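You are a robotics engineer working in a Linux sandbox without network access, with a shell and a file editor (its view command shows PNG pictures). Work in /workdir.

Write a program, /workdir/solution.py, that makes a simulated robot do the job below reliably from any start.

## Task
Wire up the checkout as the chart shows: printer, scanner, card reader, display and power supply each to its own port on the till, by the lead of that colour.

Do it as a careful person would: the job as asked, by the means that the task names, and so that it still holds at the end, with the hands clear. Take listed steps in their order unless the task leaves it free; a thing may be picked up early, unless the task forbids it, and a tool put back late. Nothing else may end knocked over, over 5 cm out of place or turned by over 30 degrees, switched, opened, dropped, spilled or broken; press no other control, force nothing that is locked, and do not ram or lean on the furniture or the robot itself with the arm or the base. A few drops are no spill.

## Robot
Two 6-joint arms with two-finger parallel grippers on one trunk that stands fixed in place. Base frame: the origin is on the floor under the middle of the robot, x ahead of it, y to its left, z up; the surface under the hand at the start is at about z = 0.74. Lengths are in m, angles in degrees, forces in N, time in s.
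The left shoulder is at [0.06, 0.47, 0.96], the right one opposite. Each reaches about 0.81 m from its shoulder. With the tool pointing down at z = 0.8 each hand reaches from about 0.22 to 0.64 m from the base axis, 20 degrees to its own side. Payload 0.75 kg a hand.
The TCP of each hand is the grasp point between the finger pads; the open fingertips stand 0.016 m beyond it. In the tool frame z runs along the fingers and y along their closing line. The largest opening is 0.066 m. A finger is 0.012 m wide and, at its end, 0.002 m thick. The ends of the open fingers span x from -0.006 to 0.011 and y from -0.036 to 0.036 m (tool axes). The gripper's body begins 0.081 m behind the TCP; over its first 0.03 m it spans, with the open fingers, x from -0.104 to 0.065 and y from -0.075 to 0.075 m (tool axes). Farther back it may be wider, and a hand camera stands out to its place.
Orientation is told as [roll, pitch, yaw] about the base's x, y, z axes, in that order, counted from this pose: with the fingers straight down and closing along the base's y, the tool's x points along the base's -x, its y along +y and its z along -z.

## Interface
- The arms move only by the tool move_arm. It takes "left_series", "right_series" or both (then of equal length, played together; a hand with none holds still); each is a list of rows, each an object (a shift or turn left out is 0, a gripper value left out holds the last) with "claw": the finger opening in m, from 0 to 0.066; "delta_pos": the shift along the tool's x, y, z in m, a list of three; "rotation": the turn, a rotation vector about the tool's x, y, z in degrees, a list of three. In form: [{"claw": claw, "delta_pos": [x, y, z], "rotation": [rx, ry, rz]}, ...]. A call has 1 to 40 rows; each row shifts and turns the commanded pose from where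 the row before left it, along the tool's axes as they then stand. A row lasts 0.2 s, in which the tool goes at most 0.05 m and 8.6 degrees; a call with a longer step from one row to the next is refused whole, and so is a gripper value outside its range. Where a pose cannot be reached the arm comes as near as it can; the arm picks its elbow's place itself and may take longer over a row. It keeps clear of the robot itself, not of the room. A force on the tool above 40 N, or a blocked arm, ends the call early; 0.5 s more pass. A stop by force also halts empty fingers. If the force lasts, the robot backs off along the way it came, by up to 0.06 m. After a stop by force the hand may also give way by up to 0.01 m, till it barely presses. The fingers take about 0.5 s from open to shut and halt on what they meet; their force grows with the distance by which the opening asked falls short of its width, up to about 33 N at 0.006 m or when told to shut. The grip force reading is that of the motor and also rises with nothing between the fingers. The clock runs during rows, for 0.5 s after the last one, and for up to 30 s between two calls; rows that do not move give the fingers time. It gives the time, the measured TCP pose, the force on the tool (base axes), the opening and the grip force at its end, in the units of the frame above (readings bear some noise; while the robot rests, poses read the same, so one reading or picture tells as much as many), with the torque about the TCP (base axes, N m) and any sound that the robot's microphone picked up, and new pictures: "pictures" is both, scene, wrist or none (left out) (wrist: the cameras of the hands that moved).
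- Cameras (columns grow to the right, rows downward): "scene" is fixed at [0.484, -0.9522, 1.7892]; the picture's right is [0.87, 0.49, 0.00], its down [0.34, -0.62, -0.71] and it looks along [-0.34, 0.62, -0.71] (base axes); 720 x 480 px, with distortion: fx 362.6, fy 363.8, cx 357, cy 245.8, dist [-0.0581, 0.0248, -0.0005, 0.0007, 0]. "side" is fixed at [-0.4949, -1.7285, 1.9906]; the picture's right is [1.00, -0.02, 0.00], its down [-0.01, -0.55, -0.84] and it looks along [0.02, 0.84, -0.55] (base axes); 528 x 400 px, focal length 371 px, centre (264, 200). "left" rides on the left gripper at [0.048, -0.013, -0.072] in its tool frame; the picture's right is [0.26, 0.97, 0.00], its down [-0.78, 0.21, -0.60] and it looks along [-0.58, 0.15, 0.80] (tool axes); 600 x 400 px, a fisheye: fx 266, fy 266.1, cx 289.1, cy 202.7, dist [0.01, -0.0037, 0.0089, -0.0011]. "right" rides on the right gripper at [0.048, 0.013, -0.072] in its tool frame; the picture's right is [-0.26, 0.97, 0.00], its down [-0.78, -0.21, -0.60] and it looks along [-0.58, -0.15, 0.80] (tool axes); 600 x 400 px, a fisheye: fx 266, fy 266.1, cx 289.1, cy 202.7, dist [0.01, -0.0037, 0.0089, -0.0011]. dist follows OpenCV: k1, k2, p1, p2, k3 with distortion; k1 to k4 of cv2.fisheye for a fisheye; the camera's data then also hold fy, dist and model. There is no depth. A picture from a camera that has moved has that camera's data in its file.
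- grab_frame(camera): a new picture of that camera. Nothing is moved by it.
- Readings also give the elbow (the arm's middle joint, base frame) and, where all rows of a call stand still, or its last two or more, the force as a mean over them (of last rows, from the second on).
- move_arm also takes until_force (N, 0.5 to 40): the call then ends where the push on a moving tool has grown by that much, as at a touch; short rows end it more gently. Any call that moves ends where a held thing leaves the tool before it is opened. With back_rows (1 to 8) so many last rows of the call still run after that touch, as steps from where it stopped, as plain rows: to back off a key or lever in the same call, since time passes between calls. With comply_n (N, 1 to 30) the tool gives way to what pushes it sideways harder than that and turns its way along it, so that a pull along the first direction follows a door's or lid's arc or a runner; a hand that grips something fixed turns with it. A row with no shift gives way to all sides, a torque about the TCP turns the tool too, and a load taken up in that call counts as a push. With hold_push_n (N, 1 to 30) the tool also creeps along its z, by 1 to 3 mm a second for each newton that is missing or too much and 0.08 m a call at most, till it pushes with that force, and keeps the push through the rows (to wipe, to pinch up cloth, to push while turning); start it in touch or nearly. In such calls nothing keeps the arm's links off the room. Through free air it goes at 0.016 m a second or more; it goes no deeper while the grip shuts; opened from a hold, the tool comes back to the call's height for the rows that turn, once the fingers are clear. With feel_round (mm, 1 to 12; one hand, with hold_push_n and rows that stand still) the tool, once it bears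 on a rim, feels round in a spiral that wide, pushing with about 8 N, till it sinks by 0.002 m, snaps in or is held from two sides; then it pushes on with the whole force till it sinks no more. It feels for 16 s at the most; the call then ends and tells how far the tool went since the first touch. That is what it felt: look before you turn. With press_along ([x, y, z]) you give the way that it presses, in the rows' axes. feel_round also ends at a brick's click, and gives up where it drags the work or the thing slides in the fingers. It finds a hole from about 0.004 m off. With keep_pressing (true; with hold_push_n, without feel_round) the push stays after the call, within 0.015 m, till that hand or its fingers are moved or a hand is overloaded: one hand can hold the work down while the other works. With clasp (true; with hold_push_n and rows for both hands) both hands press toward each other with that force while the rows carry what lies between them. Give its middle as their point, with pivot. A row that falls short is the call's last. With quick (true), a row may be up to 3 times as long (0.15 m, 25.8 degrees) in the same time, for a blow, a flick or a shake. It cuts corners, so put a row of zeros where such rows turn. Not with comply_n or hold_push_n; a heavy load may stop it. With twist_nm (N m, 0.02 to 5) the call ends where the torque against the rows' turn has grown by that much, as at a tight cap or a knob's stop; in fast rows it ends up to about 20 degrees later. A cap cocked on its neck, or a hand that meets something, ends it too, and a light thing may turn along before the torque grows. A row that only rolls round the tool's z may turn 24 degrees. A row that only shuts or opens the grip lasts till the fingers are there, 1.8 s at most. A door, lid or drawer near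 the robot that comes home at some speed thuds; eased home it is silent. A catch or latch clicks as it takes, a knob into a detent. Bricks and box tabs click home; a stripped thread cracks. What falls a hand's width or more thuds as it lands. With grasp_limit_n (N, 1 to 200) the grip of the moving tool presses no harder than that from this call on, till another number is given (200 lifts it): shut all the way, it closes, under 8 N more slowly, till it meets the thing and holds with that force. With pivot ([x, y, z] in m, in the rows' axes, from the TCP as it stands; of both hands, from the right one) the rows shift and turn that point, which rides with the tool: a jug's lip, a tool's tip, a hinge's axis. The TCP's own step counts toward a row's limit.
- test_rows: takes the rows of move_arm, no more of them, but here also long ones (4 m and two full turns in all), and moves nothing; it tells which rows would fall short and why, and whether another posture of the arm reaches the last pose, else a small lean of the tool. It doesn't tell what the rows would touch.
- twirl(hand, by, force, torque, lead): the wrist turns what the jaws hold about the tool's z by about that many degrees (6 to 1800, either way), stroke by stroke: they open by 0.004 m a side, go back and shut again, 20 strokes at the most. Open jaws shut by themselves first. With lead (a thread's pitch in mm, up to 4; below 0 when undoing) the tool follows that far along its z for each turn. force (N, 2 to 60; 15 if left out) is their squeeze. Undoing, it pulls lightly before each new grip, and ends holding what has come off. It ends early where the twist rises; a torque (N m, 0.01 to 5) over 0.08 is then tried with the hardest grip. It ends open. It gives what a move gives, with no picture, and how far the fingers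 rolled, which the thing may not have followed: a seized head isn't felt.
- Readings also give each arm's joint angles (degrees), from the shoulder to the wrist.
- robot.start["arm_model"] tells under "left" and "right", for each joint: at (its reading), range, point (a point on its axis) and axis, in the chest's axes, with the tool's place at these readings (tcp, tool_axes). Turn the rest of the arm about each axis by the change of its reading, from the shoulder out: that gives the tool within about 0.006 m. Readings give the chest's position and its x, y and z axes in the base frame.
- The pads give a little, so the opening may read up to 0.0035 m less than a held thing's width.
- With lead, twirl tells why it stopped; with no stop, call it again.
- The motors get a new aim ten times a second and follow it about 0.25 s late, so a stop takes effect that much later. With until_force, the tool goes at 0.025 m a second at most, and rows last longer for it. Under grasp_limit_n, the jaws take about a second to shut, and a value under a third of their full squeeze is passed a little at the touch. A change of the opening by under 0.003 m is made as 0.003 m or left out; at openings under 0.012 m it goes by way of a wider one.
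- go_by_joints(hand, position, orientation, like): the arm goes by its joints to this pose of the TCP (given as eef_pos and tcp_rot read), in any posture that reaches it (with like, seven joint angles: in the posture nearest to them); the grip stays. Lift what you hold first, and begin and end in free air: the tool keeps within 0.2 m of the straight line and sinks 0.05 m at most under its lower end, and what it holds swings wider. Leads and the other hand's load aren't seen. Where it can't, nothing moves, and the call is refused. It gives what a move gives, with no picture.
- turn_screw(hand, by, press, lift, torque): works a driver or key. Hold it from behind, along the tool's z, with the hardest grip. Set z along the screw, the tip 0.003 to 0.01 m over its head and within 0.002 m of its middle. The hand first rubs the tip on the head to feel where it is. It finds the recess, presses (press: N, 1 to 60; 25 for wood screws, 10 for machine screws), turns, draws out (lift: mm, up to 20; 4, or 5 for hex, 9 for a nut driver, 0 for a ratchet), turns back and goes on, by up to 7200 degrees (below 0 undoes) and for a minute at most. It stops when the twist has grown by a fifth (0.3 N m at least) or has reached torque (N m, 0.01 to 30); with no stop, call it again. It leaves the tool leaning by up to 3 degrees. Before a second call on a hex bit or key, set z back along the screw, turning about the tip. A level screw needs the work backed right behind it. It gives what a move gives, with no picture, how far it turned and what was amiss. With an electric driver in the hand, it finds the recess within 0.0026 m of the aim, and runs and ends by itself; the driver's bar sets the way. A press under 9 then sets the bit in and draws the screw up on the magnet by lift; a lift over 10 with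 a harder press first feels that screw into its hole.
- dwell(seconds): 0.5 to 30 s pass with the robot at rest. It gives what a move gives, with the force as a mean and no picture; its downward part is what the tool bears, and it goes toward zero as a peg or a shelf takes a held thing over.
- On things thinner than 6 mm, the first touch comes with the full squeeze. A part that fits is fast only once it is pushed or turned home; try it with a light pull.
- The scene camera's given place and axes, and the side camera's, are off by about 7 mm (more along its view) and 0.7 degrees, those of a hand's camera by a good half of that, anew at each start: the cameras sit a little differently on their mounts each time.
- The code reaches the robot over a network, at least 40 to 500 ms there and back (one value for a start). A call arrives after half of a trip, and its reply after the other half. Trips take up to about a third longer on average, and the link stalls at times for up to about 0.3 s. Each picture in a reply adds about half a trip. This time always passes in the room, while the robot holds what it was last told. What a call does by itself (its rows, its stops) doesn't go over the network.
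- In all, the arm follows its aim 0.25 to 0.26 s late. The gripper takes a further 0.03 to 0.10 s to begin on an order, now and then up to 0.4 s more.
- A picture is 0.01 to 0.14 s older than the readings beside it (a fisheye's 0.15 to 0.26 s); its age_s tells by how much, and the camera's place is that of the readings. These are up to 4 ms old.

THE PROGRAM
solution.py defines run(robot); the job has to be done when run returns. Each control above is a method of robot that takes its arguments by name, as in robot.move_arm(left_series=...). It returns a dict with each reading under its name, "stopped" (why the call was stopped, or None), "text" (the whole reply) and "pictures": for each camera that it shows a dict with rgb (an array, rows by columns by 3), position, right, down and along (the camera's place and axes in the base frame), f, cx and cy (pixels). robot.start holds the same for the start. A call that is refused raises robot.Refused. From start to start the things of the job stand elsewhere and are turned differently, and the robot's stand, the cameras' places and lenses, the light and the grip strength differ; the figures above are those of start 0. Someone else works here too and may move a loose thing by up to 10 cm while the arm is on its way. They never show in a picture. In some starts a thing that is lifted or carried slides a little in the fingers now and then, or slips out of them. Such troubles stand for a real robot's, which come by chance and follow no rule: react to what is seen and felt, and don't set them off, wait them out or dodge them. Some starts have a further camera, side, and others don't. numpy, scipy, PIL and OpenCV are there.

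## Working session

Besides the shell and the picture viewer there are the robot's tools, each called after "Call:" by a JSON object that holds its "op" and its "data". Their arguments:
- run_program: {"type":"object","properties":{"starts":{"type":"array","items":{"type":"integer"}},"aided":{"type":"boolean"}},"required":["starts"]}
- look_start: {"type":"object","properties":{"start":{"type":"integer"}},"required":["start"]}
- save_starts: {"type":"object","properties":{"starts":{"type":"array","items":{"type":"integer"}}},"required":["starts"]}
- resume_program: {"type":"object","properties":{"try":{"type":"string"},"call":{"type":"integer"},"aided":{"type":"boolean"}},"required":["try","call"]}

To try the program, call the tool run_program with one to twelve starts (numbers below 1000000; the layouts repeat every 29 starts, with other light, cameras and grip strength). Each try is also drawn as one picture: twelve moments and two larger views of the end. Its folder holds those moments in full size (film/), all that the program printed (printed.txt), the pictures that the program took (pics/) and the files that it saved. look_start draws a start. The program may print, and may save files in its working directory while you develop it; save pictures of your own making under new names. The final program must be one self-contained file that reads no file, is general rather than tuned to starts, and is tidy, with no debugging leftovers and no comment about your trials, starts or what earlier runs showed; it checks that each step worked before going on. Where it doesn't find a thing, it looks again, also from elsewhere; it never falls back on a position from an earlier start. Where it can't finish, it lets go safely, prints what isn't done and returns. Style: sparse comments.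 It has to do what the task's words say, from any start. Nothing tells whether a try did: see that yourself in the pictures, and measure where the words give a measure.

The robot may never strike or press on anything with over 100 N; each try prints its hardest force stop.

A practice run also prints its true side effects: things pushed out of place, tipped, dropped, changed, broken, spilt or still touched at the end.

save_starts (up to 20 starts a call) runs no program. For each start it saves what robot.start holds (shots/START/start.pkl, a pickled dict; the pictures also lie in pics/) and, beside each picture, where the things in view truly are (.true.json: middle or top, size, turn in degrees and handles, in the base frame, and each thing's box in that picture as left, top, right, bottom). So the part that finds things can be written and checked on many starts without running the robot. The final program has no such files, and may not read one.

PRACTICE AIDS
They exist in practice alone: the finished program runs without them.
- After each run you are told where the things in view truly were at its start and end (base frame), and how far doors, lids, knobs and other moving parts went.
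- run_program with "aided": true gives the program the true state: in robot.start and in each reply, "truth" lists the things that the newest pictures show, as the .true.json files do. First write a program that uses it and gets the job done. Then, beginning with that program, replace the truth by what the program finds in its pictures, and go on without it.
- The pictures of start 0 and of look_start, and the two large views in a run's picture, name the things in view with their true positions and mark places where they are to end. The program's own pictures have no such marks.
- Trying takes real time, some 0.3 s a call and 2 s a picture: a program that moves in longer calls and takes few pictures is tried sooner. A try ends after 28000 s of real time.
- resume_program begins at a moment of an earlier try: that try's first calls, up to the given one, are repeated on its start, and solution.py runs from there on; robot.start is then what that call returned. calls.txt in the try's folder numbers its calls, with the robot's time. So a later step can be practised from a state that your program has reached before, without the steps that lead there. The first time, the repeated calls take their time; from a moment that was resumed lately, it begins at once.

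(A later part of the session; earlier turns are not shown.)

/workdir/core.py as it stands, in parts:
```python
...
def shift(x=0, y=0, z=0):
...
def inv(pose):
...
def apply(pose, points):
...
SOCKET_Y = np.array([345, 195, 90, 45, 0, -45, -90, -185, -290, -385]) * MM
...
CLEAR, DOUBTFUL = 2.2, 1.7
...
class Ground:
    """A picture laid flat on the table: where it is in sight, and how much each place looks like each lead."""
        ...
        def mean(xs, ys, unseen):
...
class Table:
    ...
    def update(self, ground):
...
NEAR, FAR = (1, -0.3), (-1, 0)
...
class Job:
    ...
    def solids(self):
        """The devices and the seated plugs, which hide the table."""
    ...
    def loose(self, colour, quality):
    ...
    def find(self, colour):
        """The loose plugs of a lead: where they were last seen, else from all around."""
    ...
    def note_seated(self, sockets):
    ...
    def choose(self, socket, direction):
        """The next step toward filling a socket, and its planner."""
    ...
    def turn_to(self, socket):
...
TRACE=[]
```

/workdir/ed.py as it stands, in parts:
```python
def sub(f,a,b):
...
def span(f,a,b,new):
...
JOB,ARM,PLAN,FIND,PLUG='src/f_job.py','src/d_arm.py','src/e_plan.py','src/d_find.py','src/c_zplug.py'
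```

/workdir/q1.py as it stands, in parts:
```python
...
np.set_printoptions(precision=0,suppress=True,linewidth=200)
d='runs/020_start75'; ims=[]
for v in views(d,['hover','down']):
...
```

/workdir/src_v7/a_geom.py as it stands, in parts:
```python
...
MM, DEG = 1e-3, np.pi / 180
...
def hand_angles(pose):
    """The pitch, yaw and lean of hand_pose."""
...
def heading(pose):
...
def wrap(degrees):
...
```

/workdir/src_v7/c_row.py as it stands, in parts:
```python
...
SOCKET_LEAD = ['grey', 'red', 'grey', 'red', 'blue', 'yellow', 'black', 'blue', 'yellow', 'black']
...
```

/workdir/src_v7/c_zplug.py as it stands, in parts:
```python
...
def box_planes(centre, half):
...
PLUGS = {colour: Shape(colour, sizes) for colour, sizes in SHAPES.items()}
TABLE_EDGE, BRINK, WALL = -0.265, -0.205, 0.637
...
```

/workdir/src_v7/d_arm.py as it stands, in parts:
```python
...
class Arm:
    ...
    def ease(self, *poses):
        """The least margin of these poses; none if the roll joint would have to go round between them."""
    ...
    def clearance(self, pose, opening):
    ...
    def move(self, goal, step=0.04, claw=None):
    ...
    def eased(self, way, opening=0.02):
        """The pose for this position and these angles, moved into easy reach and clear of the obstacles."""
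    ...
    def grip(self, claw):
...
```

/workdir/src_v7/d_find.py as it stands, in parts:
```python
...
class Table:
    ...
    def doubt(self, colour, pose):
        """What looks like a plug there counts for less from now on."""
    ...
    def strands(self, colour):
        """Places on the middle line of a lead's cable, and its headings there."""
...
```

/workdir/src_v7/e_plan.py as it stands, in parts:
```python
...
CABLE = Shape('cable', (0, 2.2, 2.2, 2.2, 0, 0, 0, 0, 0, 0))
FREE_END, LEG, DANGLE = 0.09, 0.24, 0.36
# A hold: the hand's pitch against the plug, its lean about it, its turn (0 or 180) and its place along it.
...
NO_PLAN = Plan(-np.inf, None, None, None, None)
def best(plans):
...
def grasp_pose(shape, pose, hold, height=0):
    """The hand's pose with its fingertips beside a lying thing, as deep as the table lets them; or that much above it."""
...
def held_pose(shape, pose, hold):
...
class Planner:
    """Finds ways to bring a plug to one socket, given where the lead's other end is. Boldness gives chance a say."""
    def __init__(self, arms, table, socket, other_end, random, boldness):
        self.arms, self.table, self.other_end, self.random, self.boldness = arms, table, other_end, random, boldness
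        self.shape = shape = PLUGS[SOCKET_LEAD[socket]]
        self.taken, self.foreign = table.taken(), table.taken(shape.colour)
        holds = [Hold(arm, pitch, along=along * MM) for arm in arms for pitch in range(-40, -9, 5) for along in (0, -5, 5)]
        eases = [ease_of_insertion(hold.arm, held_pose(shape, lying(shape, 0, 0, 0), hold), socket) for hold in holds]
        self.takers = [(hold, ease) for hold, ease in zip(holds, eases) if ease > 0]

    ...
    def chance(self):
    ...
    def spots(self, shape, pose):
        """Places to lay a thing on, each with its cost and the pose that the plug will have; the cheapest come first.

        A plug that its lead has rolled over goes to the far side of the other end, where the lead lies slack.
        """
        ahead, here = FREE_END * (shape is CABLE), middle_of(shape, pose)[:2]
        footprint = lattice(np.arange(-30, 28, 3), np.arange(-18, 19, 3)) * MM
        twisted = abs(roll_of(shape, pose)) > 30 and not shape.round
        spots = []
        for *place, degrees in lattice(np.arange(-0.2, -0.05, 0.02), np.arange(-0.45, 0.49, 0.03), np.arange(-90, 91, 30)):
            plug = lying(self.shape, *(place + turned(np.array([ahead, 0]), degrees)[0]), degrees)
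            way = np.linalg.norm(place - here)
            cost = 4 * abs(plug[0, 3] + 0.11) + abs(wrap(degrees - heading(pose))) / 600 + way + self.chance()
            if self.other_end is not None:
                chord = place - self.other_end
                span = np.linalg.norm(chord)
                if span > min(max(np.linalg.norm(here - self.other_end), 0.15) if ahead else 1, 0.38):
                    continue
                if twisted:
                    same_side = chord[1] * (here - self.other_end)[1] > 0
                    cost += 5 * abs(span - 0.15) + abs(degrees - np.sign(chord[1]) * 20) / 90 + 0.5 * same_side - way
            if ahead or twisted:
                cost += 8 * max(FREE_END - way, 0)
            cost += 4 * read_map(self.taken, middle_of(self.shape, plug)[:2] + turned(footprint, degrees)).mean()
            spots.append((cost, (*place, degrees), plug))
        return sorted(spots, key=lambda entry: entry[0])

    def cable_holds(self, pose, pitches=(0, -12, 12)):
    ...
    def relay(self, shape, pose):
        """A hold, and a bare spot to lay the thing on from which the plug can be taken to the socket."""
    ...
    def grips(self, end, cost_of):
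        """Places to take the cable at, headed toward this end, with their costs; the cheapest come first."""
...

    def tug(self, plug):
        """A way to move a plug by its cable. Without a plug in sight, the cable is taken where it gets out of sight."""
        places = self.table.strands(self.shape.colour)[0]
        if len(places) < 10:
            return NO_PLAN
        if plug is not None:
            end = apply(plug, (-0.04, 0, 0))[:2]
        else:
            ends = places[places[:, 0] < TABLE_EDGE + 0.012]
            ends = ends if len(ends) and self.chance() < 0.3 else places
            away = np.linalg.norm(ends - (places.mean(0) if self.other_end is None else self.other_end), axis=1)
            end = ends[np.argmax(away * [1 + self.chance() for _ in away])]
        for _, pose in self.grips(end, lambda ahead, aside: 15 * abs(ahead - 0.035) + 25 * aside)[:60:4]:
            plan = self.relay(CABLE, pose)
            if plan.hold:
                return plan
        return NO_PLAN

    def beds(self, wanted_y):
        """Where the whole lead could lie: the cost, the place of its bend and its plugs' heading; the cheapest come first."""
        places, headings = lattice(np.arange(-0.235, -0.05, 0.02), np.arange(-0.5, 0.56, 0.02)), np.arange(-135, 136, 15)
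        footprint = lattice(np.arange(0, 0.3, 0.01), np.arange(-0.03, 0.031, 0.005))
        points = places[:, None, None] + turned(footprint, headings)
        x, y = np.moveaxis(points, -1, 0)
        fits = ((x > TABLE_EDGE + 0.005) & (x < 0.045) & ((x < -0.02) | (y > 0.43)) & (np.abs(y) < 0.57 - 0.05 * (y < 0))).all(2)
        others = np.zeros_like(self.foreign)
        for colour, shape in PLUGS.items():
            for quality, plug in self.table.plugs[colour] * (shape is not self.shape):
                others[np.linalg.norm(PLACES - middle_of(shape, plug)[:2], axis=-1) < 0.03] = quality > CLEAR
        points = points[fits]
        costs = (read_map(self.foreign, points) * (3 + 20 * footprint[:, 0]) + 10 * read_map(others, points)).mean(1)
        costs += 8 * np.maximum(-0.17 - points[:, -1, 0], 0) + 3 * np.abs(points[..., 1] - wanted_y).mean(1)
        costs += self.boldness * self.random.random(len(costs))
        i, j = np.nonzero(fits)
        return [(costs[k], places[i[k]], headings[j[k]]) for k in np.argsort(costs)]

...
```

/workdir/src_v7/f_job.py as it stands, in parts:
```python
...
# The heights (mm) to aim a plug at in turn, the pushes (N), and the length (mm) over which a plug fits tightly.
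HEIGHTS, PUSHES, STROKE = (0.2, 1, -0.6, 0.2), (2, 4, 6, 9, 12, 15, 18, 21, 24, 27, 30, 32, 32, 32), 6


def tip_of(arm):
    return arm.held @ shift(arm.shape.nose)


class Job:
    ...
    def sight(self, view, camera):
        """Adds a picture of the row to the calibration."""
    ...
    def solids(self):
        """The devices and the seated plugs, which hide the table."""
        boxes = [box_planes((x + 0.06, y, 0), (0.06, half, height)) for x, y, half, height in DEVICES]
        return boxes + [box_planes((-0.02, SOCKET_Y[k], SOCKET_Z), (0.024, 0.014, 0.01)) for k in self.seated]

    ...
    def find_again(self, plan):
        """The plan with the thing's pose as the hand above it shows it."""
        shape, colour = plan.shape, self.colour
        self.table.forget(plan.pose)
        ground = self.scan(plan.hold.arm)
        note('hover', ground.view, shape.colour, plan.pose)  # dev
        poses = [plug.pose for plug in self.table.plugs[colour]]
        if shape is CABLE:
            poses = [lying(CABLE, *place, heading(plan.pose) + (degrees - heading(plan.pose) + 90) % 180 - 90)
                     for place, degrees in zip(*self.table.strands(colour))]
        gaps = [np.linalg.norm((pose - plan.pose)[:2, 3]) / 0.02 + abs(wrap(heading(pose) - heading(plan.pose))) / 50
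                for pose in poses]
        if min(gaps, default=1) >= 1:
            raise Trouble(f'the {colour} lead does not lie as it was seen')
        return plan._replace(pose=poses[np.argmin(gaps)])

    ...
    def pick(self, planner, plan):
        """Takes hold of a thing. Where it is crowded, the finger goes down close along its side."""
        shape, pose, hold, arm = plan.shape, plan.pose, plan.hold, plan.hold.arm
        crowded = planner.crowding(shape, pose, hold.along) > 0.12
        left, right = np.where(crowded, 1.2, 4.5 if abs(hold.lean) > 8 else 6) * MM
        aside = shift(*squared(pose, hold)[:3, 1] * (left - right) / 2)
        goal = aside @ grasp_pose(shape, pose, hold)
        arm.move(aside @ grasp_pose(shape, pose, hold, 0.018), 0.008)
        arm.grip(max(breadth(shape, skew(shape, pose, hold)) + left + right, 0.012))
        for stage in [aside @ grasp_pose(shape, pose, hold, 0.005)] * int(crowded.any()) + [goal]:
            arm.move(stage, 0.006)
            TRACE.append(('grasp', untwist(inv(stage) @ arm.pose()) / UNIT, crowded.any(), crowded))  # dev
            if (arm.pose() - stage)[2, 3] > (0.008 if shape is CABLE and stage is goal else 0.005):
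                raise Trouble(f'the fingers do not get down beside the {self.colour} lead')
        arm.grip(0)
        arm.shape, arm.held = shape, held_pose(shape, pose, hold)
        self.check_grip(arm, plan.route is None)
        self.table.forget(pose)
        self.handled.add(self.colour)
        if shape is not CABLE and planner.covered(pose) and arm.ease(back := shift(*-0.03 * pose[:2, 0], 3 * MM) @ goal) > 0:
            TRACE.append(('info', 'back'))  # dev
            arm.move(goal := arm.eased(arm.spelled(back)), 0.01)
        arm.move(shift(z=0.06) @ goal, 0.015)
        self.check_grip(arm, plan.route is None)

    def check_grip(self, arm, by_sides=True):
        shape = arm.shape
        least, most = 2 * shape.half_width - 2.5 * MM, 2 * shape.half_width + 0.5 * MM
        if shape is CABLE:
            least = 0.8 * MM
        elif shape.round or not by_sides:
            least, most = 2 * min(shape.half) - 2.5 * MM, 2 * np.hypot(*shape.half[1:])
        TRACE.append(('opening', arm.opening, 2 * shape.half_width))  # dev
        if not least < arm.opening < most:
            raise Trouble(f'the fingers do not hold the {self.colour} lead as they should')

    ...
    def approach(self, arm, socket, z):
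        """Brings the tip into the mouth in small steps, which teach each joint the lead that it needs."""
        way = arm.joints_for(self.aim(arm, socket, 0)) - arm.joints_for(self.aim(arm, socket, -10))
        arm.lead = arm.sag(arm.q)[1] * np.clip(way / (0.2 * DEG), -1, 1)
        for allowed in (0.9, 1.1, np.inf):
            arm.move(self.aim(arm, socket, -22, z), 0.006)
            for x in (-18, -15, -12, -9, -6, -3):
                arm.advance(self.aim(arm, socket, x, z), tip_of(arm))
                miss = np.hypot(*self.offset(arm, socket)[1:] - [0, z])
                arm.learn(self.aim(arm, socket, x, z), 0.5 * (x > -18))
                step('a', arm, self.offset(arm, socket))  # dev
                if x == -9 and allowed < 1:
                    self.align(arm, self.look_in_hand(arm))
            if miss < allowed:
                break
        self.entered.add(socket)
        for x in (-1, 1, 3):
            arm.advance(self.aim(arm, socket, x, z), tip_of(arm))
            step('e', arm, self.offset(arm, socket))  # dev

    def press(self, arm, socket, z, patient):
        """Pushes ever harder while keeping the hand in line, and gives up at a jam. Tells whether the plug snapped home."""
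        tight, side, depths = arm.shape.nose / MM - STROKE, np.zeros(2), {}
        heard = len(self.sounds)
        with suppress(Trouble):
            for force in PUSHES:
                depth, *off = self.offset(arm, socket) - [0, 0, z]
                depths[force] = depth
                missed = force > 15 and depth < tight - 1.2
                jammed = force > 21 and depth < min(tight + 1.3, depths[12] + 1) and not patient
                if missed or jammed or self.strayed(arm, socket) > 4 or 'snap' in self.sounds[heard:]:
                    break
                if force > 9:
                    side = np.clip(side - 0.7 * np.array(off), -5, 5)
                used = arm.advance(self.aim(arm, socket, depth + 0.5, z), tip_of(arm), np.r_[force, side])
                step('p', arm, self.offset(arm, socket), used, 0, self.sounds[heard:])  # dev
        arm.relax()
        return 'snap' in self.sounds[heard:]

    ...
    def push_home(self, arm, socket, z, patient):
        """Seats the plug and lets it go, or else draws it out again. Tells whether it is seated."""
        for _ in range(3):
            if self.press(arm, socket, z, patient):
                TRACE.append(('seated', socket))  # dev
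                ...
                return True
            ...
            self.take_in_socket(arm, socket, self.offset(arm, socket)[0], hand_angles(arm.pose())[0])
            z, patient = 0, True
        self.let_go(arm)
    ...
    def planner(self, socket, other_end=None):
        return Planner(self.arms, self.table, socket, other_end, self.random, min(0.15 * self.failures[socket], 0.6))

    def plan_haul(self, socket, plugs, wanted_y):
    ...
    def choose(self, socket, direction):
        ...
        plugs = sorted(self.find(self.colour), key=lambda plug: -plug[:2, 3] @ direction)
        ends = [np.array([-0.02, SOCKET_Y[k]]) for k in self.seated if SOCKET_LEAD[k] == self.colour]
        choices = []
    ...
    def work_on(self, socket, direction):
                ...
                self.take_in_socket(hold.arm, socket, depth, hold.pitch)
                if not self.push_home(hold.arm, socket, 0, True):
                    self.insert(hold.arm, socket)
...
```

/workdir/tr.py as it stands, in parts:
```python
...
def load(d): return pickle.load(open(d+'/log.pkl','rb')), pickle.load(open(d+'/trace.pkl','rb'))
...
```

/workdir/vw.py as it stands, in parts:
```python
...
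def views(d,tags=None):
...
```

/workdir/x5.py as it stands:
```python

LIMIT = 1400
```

```bash
cd /workdir && cat > p5.py <<'E'
import pickle,sys,glob,numpy as np
from core import *
rows=[]
for d in sorted(sum((glob.glob(a) for a in sys.argv[2:]),[])):
    T=pickle.load(open(d+'/trace.pkl','rb')); A=[];P=[]
    for t in T:
        if t[0]=='plan': k=t[1]; arm=t[3][0]
        if t[0]=='replan': arm=t[2][0]; pitch=t[1][0]
        if t[0]=='step' and t[1] in 'ae': A.append(t[4])
        if t[0]=='step' and t[1]=='p': P.append(t[4])
        if t[0]=='seated' or (t[0]=='view' and t[1]=='stuck'):
            if len(A)>=9 and len(P)>=3: rows.append((k,arm,d[-3:],pitch,t[0]=='seated',len(A),np.array(A[-9:]+P[:3])))
            A=[];P=[]
np.set_printoptions(precision=1,suppress=True,linewidth=250)
for key in sorted({r[:2] for r in rows}):
    R=np.array([r[-1] for r in rows if r[:2]==key]); print(key,len(R),'passes',np.mean([(r[5]-3)/6 for r in rows if r[:2]==key]).round(1))
    print('  x',R[...,0].mean(0)); print('  y',R[...,1].mean(0),R[...,1].std(0)[3:]); print('  z',R[...,2].mean(0),R[...,2].std(0)[3:])
if sys.argv[1]!='-':
  for r in rows:
    if str(r[0]) in sys.argv[1] and r[1]=='l': print(r[:6],r[6][3:,0],r[6][3:,1])
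E
python p5.py 5 'runs/020*'
```

```text
(0, 'l') 15 passes 1.3
  x [-18.8 -15.7 -12.3  -9.3  -6.1  -3.   -1.4   0.1   1.1   1.2   1.7   2.1]
  y [ 0.1 -0.1  0.1 -0.2  0.4 -0.1 -0.  -0.3 -0.4 -0.3 -0.3 -0.2] [0.5 0.4 0.4 0.5 0.4 0.3 0.3 0.3 0.3]
  z [-0.5 -0.4 -0.2 -0.1  0.3  0.5  0.4  0.4  0.3  0.3  0.4  0.4] [0.7 0.6 0.4 0.4 0.3 0.3 0.4 0.3 0.4]
(1, 'l') 13 passes 1.5
  x [-18.6 -15.4 -12.1  -9.1  -6.   -2.8  -1.    0.3   1.4   1.9   2.3   2.7]
  y [ 0.5  0.2  0.2  0.   0.1 -0.1  0.3 -0.2 -0.6 -0.6 -0.5 -0.3] [0.4 0.4 0.5 0.6 0.4 0.4 0.3 0.3 0.4]
  z [-0.2  0.   0.1 -0.1 -0.1  0.3  0.5  0.2  0.2  0.2  0.2  0.1] [0.4 0.4 0.3 0.3 0.3 0.3 0.3 0.4 0.3]
(2, 'l') 17 passes 1.4
  x [-18.6 -15.6 -12.3  -9.4  -5.9  -3.   -1.2  -0.    0.5   0.7   1.1   1.7]
  y [ 0.7  0.5  0.   0.1  0.3 -0.1 -0.1 -0.6 -1.  -1.  -0.7 -0.5] [0.8 0.6 0.3 0.7 0.7 0.5 0.5 0.6 0.7]
  z [-0.8 -0.9 -0.1  0.1  0.3  0.4  0.2  0.4  0.3  0.2  0.2  0.2] [0.6 0.6 0.6 0.7 0.4 0.4 0.4 0.5 0.5]
(3, 'l') 13 passes 1.2
  x [-18.7 -15.6 -12.   -9.2  -6.2  -3.1  -1.    0.3   0.8   1.1   1.4   2.1]
  y [ 0.8  0.5  0.4 -0.1  0.  -0.1  0.  -0.6 -0.9 -1.  -0.9 -0.6] [0.5 0.6 0.4 0.7 0.5 0.5 0.4 0.5 0.6]
  z [-1.  -1.2 -0.4 -0.   0.4  0.5  0.2  0.2  0.1  0.1  0.1  0.1] [0.4 0.4 0.4 0.2 0.3 0.3 0.3 0.3 0.3]
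(4, 'l') 6 passes 1.2
  x [-18.8 -16.5 -12.6  -9.4  -6.3  -2.8  -0.8   0.2   1.    1.7   2.2   3.4]
  y [ 0.5 -0.1  0.3  0.2 -0.1  0.  -0.5 -0.5 -0.5 -0.3 -0.2 -0. ] [0.9 0.7 0.4 0.4 0.6 0.5 0.4 0.4 0.4]
  z [-0.7 -1.  -0.3 -0.3 -0.1  0.1  0.4 -0.1 -0.6 -0.7 -0.6 -0.5] [0.4 0.4 0.4 0.8 0.8 1.  1.  0.9 1. ]
(4, 'r') 7 passes 1.1
  x [-18.9 -16.  -12.7  -8.8  -6.5  -2.8  -0.7   0.6   0.9   1.5   2.3   3.1]
  y [-0.8 -0.1 -0.4 -0.  -0.2 -0.2  0.   0.3  0.6  0.5  0.4  0.5] [0.5 0.8 0.2 0.4 0.3 0.4 0.3 0.2 0.2]
  z [-1.2 -1.  -1.1 -0.1 -0.3  0.5  0.5  0.1 -0.   0.   0.1  0.2] [0.5 0.6 0.8 0.3 0.2 0.2 0.2 0.2 0.4]
(5, 'l') 17 passes 1.4
  x [-18.2 -15.5 -12.4  -9.1  -5.8  -3.1  -1.    0.2   0.7   0.8   1.    1.4]
  y [ 0.5  0.1  0.4  0.5  0.  -0.1 -0.2 -0.7 -1.2 -1.3 -1.2 -1. ] [0.6 0.7 0.4 0.8 0.8 0.6 0.6 0.5 0.6]
  z [-0.7 -0.5 -0.1  0.2  0.2  0.3  0.3  0.1  0.  -0.2 -0.3 -0.3] [0.7 0.6 0.7 0.8 0.5 0.5 0.6 0.8 0.8]
(5, 'r') 4 passes 1.5
  x [-18.4 -15.6 -12.3  -9.2  -5.6  -3.2  -1.    0.1   0.9   0.9   1.6   2.2]
  y [-0.9 -0.1 -0.2 -0.4  0.3  0.2  0.1  0.6  1.3  1.3  1.2  1. ] [0.2 0.4 0.2 0.3 0.4 0.2 0.3 0.3 0.2]
  z [-1.5 -1.5 -0.3  0.1  0.6  0.3  0.3 -0.1 -0.1 -0.1 -0.2 -0.2] [0.4 0.3 0.3 0.2 0.1 0.1 0.1 0.1 0.1]
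(6, 'l') 2 passes 1.5
  x [-19.3 -15.3 -11.7  -8.5  -6.6  -2.8  -1.1   0.5   1.3   1.7   2.5   3.1]
  y [ 0.7 -0.2  0.3  0.3  0.5  0.   0.7 -0.1 -0.   0.   0.1  0.1] [0.1 0.6 0.6 0.7 0.1 0.  0.1 0.3 0.2]
  z [-1.2 -0.6 -0.   0.3  0.1  0.4 -0.1  0.1  0.1 -0.1 -0.1 -0.1] [0.2 0.2 0.3 0.1 0.5 0.5 0.3 0.3 0.3]
(6, 'r') 10 passes 1.4
  x [-18.7 -15.6 -12.4  -9.2  -5.9  -2.8  -1.2   0.4   1.4   1.7   2.3   2.9]
  y [-0.6 -0.4 -0.   0.4  0.2  0.1 -0.2 -0.3  0.2  0.2  0.3  0.4] [0.5 0.8 0.4 0.6 0.9 0.5 0.5 0.5 0.5]
  z [-1.  -1.  -0.5  0.3  0.4  0.1  0.1 -0.  -0.1 -0.1 -0.1  0.1] [0.5 0.4 0.4 0.3 0.6 0.5 0.5 0.5 0.4]
(7, 'r') 12 passes 1.2
  x [-18.7 -15.9 -12.5  -9.3  -6.1  -2.9  -1.1   0.5   1.6   2.2   2.9   4. ]
  y [-0.9 -0.3 -0.3 -0.   0.1  0.1  0.1 -0.   0.3  0.2  0.2  0.1] [0.6 0.7 0.4 0.6 0.4 0.3 0.2 0.3 0.4]
  z [-1.  -1.  -0.6 -0.2  0.   0.4  0.3  0.3  0.   0.   0.1  0.1] [0.6 0.5 0.3 0.3 0.4 0.4 0.3 0.3 0.4]
(8, 'r') 12 passes 1.5
  x [-19.  -16.1 -12.6  -9.4  -6.3  -2.9  -0.8   0.4   1.4   1.7   2.2   2.5]
  y [-0.1  0.  -0.   0.2 -0.2  0.2 -0.1  0.2  0.6  0.6  0.5  0.5] [0.8 0.7 0.4 0.4 0.5 0.4 0.4 0.3 0.4]
  z [-0.4 -0.4 -0.1  0.2 -0.1  0.4  0.3  0.1 -0.1 -0.1 -0.1 -0. ] [0.6 0.4 0.4 0.3 0.2 0.2 0.2 0.3 0.3]
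(9, 'r') 12 passes 1.5
  x [-19.  -15.8 -12.3  -9.2  -5.9  -3.1  -1.2   0.4   1.3   1.6   2.1   2.8]
  y [-0.2  0.   0.   0.3  0.1 -0.  -0.1  0.   0.2  0.1  0.1  0.1] [0.7 0.3 0.3 0.6 0.4 0.2 0.2 0.2 0.3]
  z [-0.2 -0.3 -0.2  0.   0.2  0.3  0.3  0.1  0.1  0.1  0.2  0.2] [0.4 0.5 0.4 0.5 0.3 0.2 0.2 0.2 0.2]
(5, 'l', '116', -35, False, 9) [-9.6 -5.9 -3.5 -0.5  0.3  1.2  1.2  1.2  2. ] [ 0.2  0.4 -0.   2.   0.2 -1.  -1.1 -1.1 -1.2]
(5, 'l', '116', -35, True, 15) [-9.5 -6.1 -3.3 -0.3 -0.1  0.6  0.7  1.7  1.9] [-0.  -0.7 -0.5  1.4  1.3  0.3  0.2 -0.2 -0.4]
(5, 'l', '119', -25, True, 9) [-9.7 -5.8 -4.5 -0.5  0.5  0.6  0.7  0.8  1.1] [-0.1  0.5  0.1 -0.6 -1.  -1.2 -1.2 -1.3 -0.8]
(5, 'l', '124', -30, True, 9) [-10.6  -4.5  -2.8  -2.   -0.1   0.2   0.2   0.4   0.4] [ 1.1  1.2  0.4 -0.8 -1.1 -1.4 -1.4 -1.8 -1.8]
(5, 'l', 't75', -25, False, 9) [-8.8 -5.5 -3.1 -1.  -0.   0.6  0.7  0.7  0.8] [ 0.6 -0.6  0.2 -0.8 -1.1 -1.5 -1.6 -1.4 -1.5]
(5, 'l', 't75', -25, False, 9) [-9.4 -6.  -1.9 -1.   0.6  0.9  1.   0.9  1.3] [ 0.1  0.6 -0.4 -0.5 -1.  -1.2 -1.2 -1.1 -0.6]
(5, 'l', 't75', -25, True, 9) [-7.9 -5.6 -3.2 -0.8 -0.1  0.2  0.3  0.4  1.8] [ 0.1 -0.4 -0.3 -0.7 -1.4 -1.4 -1.4 -1.2 -0.3]
(5, 'l', 't76', -30, False, 15) [-8.7 -6.6 -2.4 -1.   0.2  0.8  1.1  1.1  1.2] [ 0.4 -0.6  0.6 -0.4 -1.  -1.6 -1.9 -1.7 -1.6]
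(5, 'l', 't76', -30, True, 9) [-10.2  -5.8  -2.9  -1.5   0.1   0.7   0.8   0.8   0.8] [ 0.6 -0.5 -0.2 -0.3 -0.9 -1.6 -1.8 -1.8 -1.7]
(5, 'l', 't77', -25, False, 9) [-7.9 -4.9 -3.9 -0.5  0.4  1.2  1.3  2.2  2.6] [ 0.6  0.1 -0.2  0.6  0.1 -0.6 -0.6 -0.9 -0.7]
(5, 'l', 't77', -25, False, 15) [-9.  -6.2 -3.1 -1.   0.5  0.6  1.4  1.4  2.7] [-0.4 -0.6  0.8 -0.3 -1.3 -1.5 -1.2 -1.  -0.5]
(5, 'l', 't77', -25, False, 9) [-8.2 -6.9 -2.6 -1.5  0.1  0.4  0.7  0.6  0.7] [ 1.4 -0.5 -0.6 -1.  -1.8 -2.  -2.1 -2.  -1.7]
(5, 'l', 't77', -25, True, 15) [-9.  -5.2 -3.1 -1.4  0.   0.8  1.3  2.1  2.9] [ 0.8  1.4 -0.5 -0.5 -0.6 -1.2 -1.3 -0.7 -0.3]
(5, 'l', 't78', -20, False, 15) [-9.5 -5.6 -2.8 -1.   0.1  0.4  0.4  0.3  0.3] [ 1.9 -0.5 -0.  -1.1 -1.4 -2.1 -2.1 -2.  -1.9]
(5, 'l', 't89', -30, True, 9) [-9.5 -5.7 -3.8 -1.2  0.3  1.2  1.3  1.4  1.4] [ 1.  -0.7  0.5 -0.3 -0.9 -1.3 -1.2 -1.2 -0.6]
(5, 'l', 't91', -35, False, 15) [-8.7 -6.6 -2.3 -1.1  0.2  0.2  0.3  0.4  0.4] [ 0.5  0.6 -0.2 -0.1 -0.5 -1.3 -1.4 -1.4 -1.4]
(5, 'l', 't91', -35, True, 15) [-9.5 -5.  -3.  -1.3  0.1  0.8  1.1  1.3  1.4] [ 0.2  0.3 -0.9 -0.2  0.5 -0.2 -0.3 -0.3 -0.2]
```

```bash
cd /workdir && cat > p6.py <<'E'
import pickle,sys,glob,numpy as np
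from core import *
def true_row(r):
    x=min((.395,.445,.495,.545),key=lambda v:abs(v-r[0,3])); y=round((r[1,3]+.01)/.05)*.05-.01
    return shift(x,y,.74)
S={k:[] for k in range(10)}
for d in sorted(glob.glob('runs/020*')):
    T=pickle.load(open(d+'/trace.pkl','rb')); L=pickle.load(open(d+'/log.pkl','rb')); cal=[t for t in T if t[0]=='cal'][0]; row=true_row(cal[1]); got={}
    for n,k,o in L[-60:]:
        for q in o.get('truth',[]):
            if q['name'].endswith(' plug'):
                c=apply(inv(row),q['centre']); k=np.abs(SOCKET_Y-c[1]).argmin()
                if c[0]>-.03 and c[2]>.03: got[k]=np.r_[(c-[0,SOCKET_Y[k],0])*1000,q['tilt'],q['yaw']]; ex=q
    for k in got: S[k].append(got[k])
print(ex)
np.set_printoptions(precision=1,suppress=True,linewidth=250)
for k in S: a=np.array(S[k]); print(k,a[:,0].mean().round(1),a[:,1],a[:,2],a[:,3])
E
python p6.py
```

```text
{'name': 'black plug', 'centre': [0.479, -0.051, 0.78], 'size': [0.012, 0.012, 0.05], 'yaw': -89.0, 'tilt': 91, 'foot_top_z': [0.773, 0.786]}
0 -15.8 [ 0. -1. -1. -1.  0. -0.  0. -1.  0. -2.  0. -1.] [40. 40. 40. 40. 41. 40. 40. 40. 40. 40. 40. 40.] [91. 90. 90. 90. 88. 91. 90. 90. 90. 91. 90. 90.]
1 -15.9 [-1. -1.  0. -1. -1. -1. -0. -0. -0. -1. -0. -1.] [39. 40. 40. 40. 40. 40. 40. 40. 40. 40. 40. 40.] [92. 90. 90. 90. 90. 91. 91. 90. 90. 91. 90. 89.]
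2 -16.1 [ 0. -0.  0.  0.  0.  0.  0.  0.  0.  0.  0.  0.] [39. 40. 40. 40. 40. 40. 40. 39. 41. 40. 40. 40.] [92. 89. 90. 90. 89. 90. 91. 92. 87. 89. 90. 90.]
3 -15.9 [ 0.  0.  0.  0.  0. -0.  0.  0.  0.  1.  0.  0.] [40. 40. 40. 40. 40. 40. 40. 40. 40. 39. 40. 40.] [89. 90. 90. 90. 90. 90. 89. 90. 89. 92. 90. 90.]
4 -14.0 [-1. -0.  0. -1. -1.  0.  0. -1.  0.  0.  0.] [40. 40. 40. 40. 40. 40. 40. 40. 40. 40. 40.] [91. 90. 91. 91. 91. 90. 91. 91. 90. 90. 91.]
5 -16.0 [-1. -0. -1. -1.  0. -0. -1. -1.  0. -1. -1. -1.] [40. 40. 40. 40. 40. 40. 40. 40. 40. 39. 40. 40.] [91. 90. 90. 90. 90. 90. 90. 90. 90. 92. 91. 90.]
6 -15.8 [-1. -1. -0. -1. -0. -1.  0.  0.  0.  0. -1. -1.] [40. 40. 40. 40. 40. 40. 40. 40. 40. 40. 40. 40.] [90. 91. 91. 89. 91. 90. 91. 90. 90. 90. 91. 91.]
7 -14.0 [0. 0. 0. 0. 0. 0. 0. 0. 0. 0. 0. 0.] [40. 40. 40. 40. 40. 40. 40. 40. 40. 40. 40. 40.] [90. 91. 90. 90. 90. 90. 90. 90. 91. 91. 90. 91.]
8 -16.2 [ 0.  1.  0.  0.  0. -0.  0.  0.  0.  0.  0.  0.] [39. 39. 41. 41. 40. 40. 40. 40. 40. 40. 40. 40.] [92. 91. 88. 88. 90. 90. 91. 90. 90. 90. 90. 90.]
9 -15.3 [0. 1. 0. 0. 0. 0. 0. 0. 0. 0. 0. 0.] [40. 40. 40. 40. 40. 40. 40. 40. 40. 40. 40. 40.] [90. 90. 90. 89. 89. 91. 91. 90. 91. 91. 90. 91.]
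```

```bash
cd /workdir && cat ed.py && cp -r src src_v8 && python - <<'E'
from ed import *
# insertion
sub(JOB,"HEIGHTS, PUSHES, STROKE = (0.2, 1, -0.6, 0.2), (2, 4, 6,","HEIGHTS, PUSHES, STROKE = (0.7, 1.3, 0.1, 0.7), (1, 2, 4, 6,")
sub(JOB,"for x in (-1, 1, 3):","for x in (-1, 1):")
sub(JOB,"""                if force > 9:
                    side = np.clip(side - 0.7 * np.array(off), -5, 5)
""","""                side = np.clip(side - np.multiply(off, (0.7, 0.7) if force > 9 else (0.5, 0)), -5, 5)
""")
sub(JOB,"z, patient = 0, True","z, patient = HEIGHTS[0], True")
sub(JOB,"self.push_home(hold.arm, socket, 0, True)","self.push_home(hold.arm, socket, HEIGHTS[0], True)")
# picking
sub(JOB,"""        left, right = np.where(crowded, 1.2, 4.5 if abs(hold.lean) > 8 else 6) * MM
""","""        room = 2.5 if self.failures[self.socket] % 2 and shape is not CABLE else 4.5 if abs(hold.lean) > 8 else 6
        left, right = np.where(crowded, 1.2, room) * MM
""")
sub(JOB,"""        arm.grip(0)
        arm.shape, arm.held = shape, held_pose(shape, pose, hold)
""","""        arm.grip(0)
        if shape is CABLE:
            goal = self.feel_for_cable(arm, goal)
        arm.shape, arm.held = shape, held_pose(shape, pose, hold)
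""")
sub(JOB,"""    def check_grip(self""",'''    def feel_for_cable(self, arm, pose):
        """A cable may arch above the table, so empty fingers try again higher up."""
        for _ in range(3):
            if arm.opening < PINCHED:
                arm.grip(0.016)
                arm.move(pose := shift(z=0.011) @ pose, 0.006)
                arm.grip(0)
                TRACE.append(('info', 'higher', round(arm.opening * 1000, 1)))  # dev
        return pose

    def check_grip(self''')
sub(JOB,"least = 0.8 * MM","least = PINCHED")
sub(JOB,"""STROKE = (0.7""","""STROKE = (0.7""")
sub(JOB,"""

def tip_of""","""
PINCHED = 0.8 * MM


def tip_of""")
sub(JOB,"""        if min(gaps, default=1) >= 1:
""","""        if min(gaps, default=np.inf) > (1.8 if shape is CABLE else 1):
            if shape is not CABLE:
                self.table.doubt(colour, plan.pose)
""")
sub(JOB,"""        return Planner(self.arms, self.table, socket, other_end, self.random, min(0.15 * self.failures[socket], 0.6))
""","""        return Planner(self.arms, self.table, socket, other_end, self.random, min(0.15 * self.failures[socket], 0.6))
""")
sub(JOB,"np.array([-0.02, SOCKET_Y[k]]) for k","np.array([SEATED_X, SOCKET_Y[k]]) for k")
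sub(JOB,"box_planes((-0.02, SOCKET_Y[k]","box_planes((SEATED_X, SOCKET_Y[k]")
sub(PLAN,"FREE_END, LEG, DANGLE = 0.09, 0.24, 0.36","FREE_END, LEG, DANGLE, SEATED_X = 0.09, 0.24, 0.36, -0.02")
sub(PLAN,"""        self.shape = shape = PLUGS[SOCKET_LEAD[socket]]
""","""        self.anchored = other_end is not None and other_end[0] == SEATED_X
        self.shape = shape = PLUGS[SOCKET_LEAD[socket]]
""")
sub(PLAN,"""        A plug that its lead has rolled over goes to the far side of the other end, where the lead lies slack.
""","""        A plug that its lead has rolled over goes to the far side of the other end, where the lead lies slack.
        A lead with no end seated must not swing over the table's edge.
""")
sub(PLAN,"""            if ahead or twisted:
""","""            if not self.anchored:
                cost += 6 * max(TABLE_EDGE - apply(plug, (-LEG - 0.02, 0, 0))[0], 0)
            if ahead or twisted:
""")
span(PLAN,"    def tug(self, plug):","    def beds(",'''    def tug(self, plug):
        """A way to move a plug by its cable. Without a plug in sight, the cable is taken where it gets out of sight."""
        places = self.table.strands(self.shape.colour)[0]
        if len(places) < 10:
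            return NO_PLAN
        ends = places[places[:, 0] < TABLE_EDGE + 0.012]
        hanging = plug is None and len(ends) and self.chance() < 0.4
        if plug is None:
            ends = ends if hanging else places
            away = np.linalg.norm(ends - (places.mean(0) if self.other_end is None else self.other_end), axis=1)
            end = ends[np.argmax(away * [1 + self.chance() for _ in away])]
        else:
            end = apply(plug, (-0.04, 0, 0))[:2]
        for _, pose in self.grips(end, lambda ahead, aside: 15 * abs(ahead - 0.035) + 25 * aside)[:60:4]:
            plan = self.reel(pose) if hanging else self.relay(CABLE, pose)
            if plan.hold:
                return plan
        return NO_PLAN

    def reel(self, pose):
        """A way to lift a cable from the table's edge and lay it near the row, so that its hanging plug comes up."""
        anchor = self.other_end if self.anchored else np.array([SEATED_X, pose[1, 3]])
        reach, plans = np.clip(np.linalg.norm(pose[:2, 3] - anchor) - 0.04, 0.1, 0.24), []
        for giver, side in product(self.cable_holds(pose)[:12], (1, -1)):
            arm, grasp, y = giver.hold.arm, grasp_pose(CABLE, pose, giver.hold), anchor[1] + 0.85 * side * reach
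            pitch, yaw, _ = hand_angles(grasp) + [0, wrap(180 - 25 * side - heading(pose)), 0]
            route = [shift(z=0.05) @ grasp] + [arm.eased((-0.085, *at, pitch, yaw, 0))
                                               for at in ((anchor[1], reach + 0.02), (y, 0.08), (y, 0.03))]
            if arm.ease(*route) > -0.15 and arm.clearance(route[-1], 0.015) > 0:
                gain = np.linalg.norm((route[-1] - grasp)[:2, 3]) + route[-1][0, 3] + route[1][0, 3]
                plans.append(giver._replace(merit=giver.merit + 8 * gain, route=route))
        return best(plans)

    def beds(''')
E
sed -n '/def tug/,/def beds/p' src/e_plan.py | tail -8; grep -n "def beds" src/e_plan.py
```

```text
def sub(f,a,b):
    s=open(f).read(); assert s.count(a)==1,(f,a,s.count(a)); open(f,'w').write(s.replace(a,b))
def span(f,a,b,new):
    s=open(f).read(); i=s.index(a); j=s.index(b,i); open(f,'w').write(s[:i]+new+s[j:])
JOB,ARM,PLAN,FIND,PLUG='src/f_job.py','src/d_arm.py','src/e_plan.py','src/d_find.py','src/c_zplug.py'
            route = [shift(z=0.05) @ grasp] + [arm.eased((-0.085, *at, pitch, yaw, 0))
                                               for at in ((anchor[1], reach + 0.02), (y, 0.08), (y, 0.03))]
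            if arm.ease(*route) > -0.15 and arm.clearance(route[-1], 0.015) > 0:
                gain = np.linalg.norm((route[-1] - grasp)[:2, 3]) + route[-1][0, 3] + route[1][0, 3]
                plans.append(giver._replace(merit=giver.merit + 8 * gain, route=route))
        return best(plans)

    def beds(    def beds(self, wanted_y):
246:    def beds(    def beds(self, wanted_y):
```

```bash
cd /workdir && sed -i 's/    def beds(    def beds(/    def beds(/' src/e_plan.py && ./build.sh x5.py rec.py && cat > rp.py <<'E'
"""replay helper: job state at call n"""
from vw import *
import core
np.set_printoptions(precision=0,suppress=True,linewidth=200)
class R: 
    class Refused(Exception): pass
def state(d,n,since=0):
    L,T=load(d); r=R(); r.start=L[0][2]; job=Job(r); cal=[t for t in T if t[0]=='cal'][0]
    for a,c in zip(job.arms,cal[2]): a.row=cal[1]; a.zeros,a.flange,a.mount=c
    for v in views(d,['down','hover']):
        if since<=v.i<=n: job.note_seated(v.seated); job.table.update(Ground(v,job.solids()))
    return job
def P(p): return f'({p[0,3]*1000:.0f},{p[1,3]*1000:.0f},{heading(p):.0f})'
def show(p):
    print('none' if not p.hold else (round(p.merit,2),p.hold.arm.name,p.hold[1:],p.shape.colour,P(p.pose),p.route and [(r[:3,3]*1000,hand_angles(r)) for r in p.route]))
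E
cat > q2.py <<'E'
from rp import *
d='runs/020_start75'
job=state(d,229); job.turn_to(7); job.find=lambda c: job.loose(c,CLEAR)[0]
print([P(p) for p in job.find('blue')]); show(job.choose(7,NEAR)[1])
for n,a in ((341,320),(385,366)):
    job=state(d,n,a); job.turn_to(4); job.find=lambda c: []
    show(job.choose(4,NEAR)[1])
E
time python q2.py
```

```text
['(-221,-23,-134)', '(-189,-51,-100)']
(np.float64(-0.25), 'left', (-25, np.float64(-0.689160847541018), 0, 0.008), 'blue', '(-189,-51,-100)', [(array([-137., -215.,   81.]), array([-25., -60.,  -0.])), (array([-137., -215.,   21.]), array([-25., -60.,  -0.]))])
(np.float64(1.24), 'right', (0, 0, 0, 0), 'cable', '(-241,-173,159)', [(array([-245., -171.,   64.]), array([  0., 159.,   0.])), (array([ -89., -189.,  201.]), array([   0., -155.,    0.])), (array([ -85., -339.,   80.]), array([   0., -155.,    0.])), (array([ -85., -339.,   30.]), array([   0., -155.,    0.]))])
(np.float64(1.27), 'right', (0, 0, 0, 0), 'cable', '(-229,-140,-173)', [(array([-233., -140.,   64.]), array([   0., -173.,    0.])), (array([ -87., -187.,  194.]), array([   0., -155.,    0.])), (array([ -85., -333.,   80.]), array([   0., -155.,    0.])), (array([ -85., -333.,   30.]), array([   0., -155.,    0.]))])
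real	0m45.910s
user	0m46.105s
sys	0m0.968s
```

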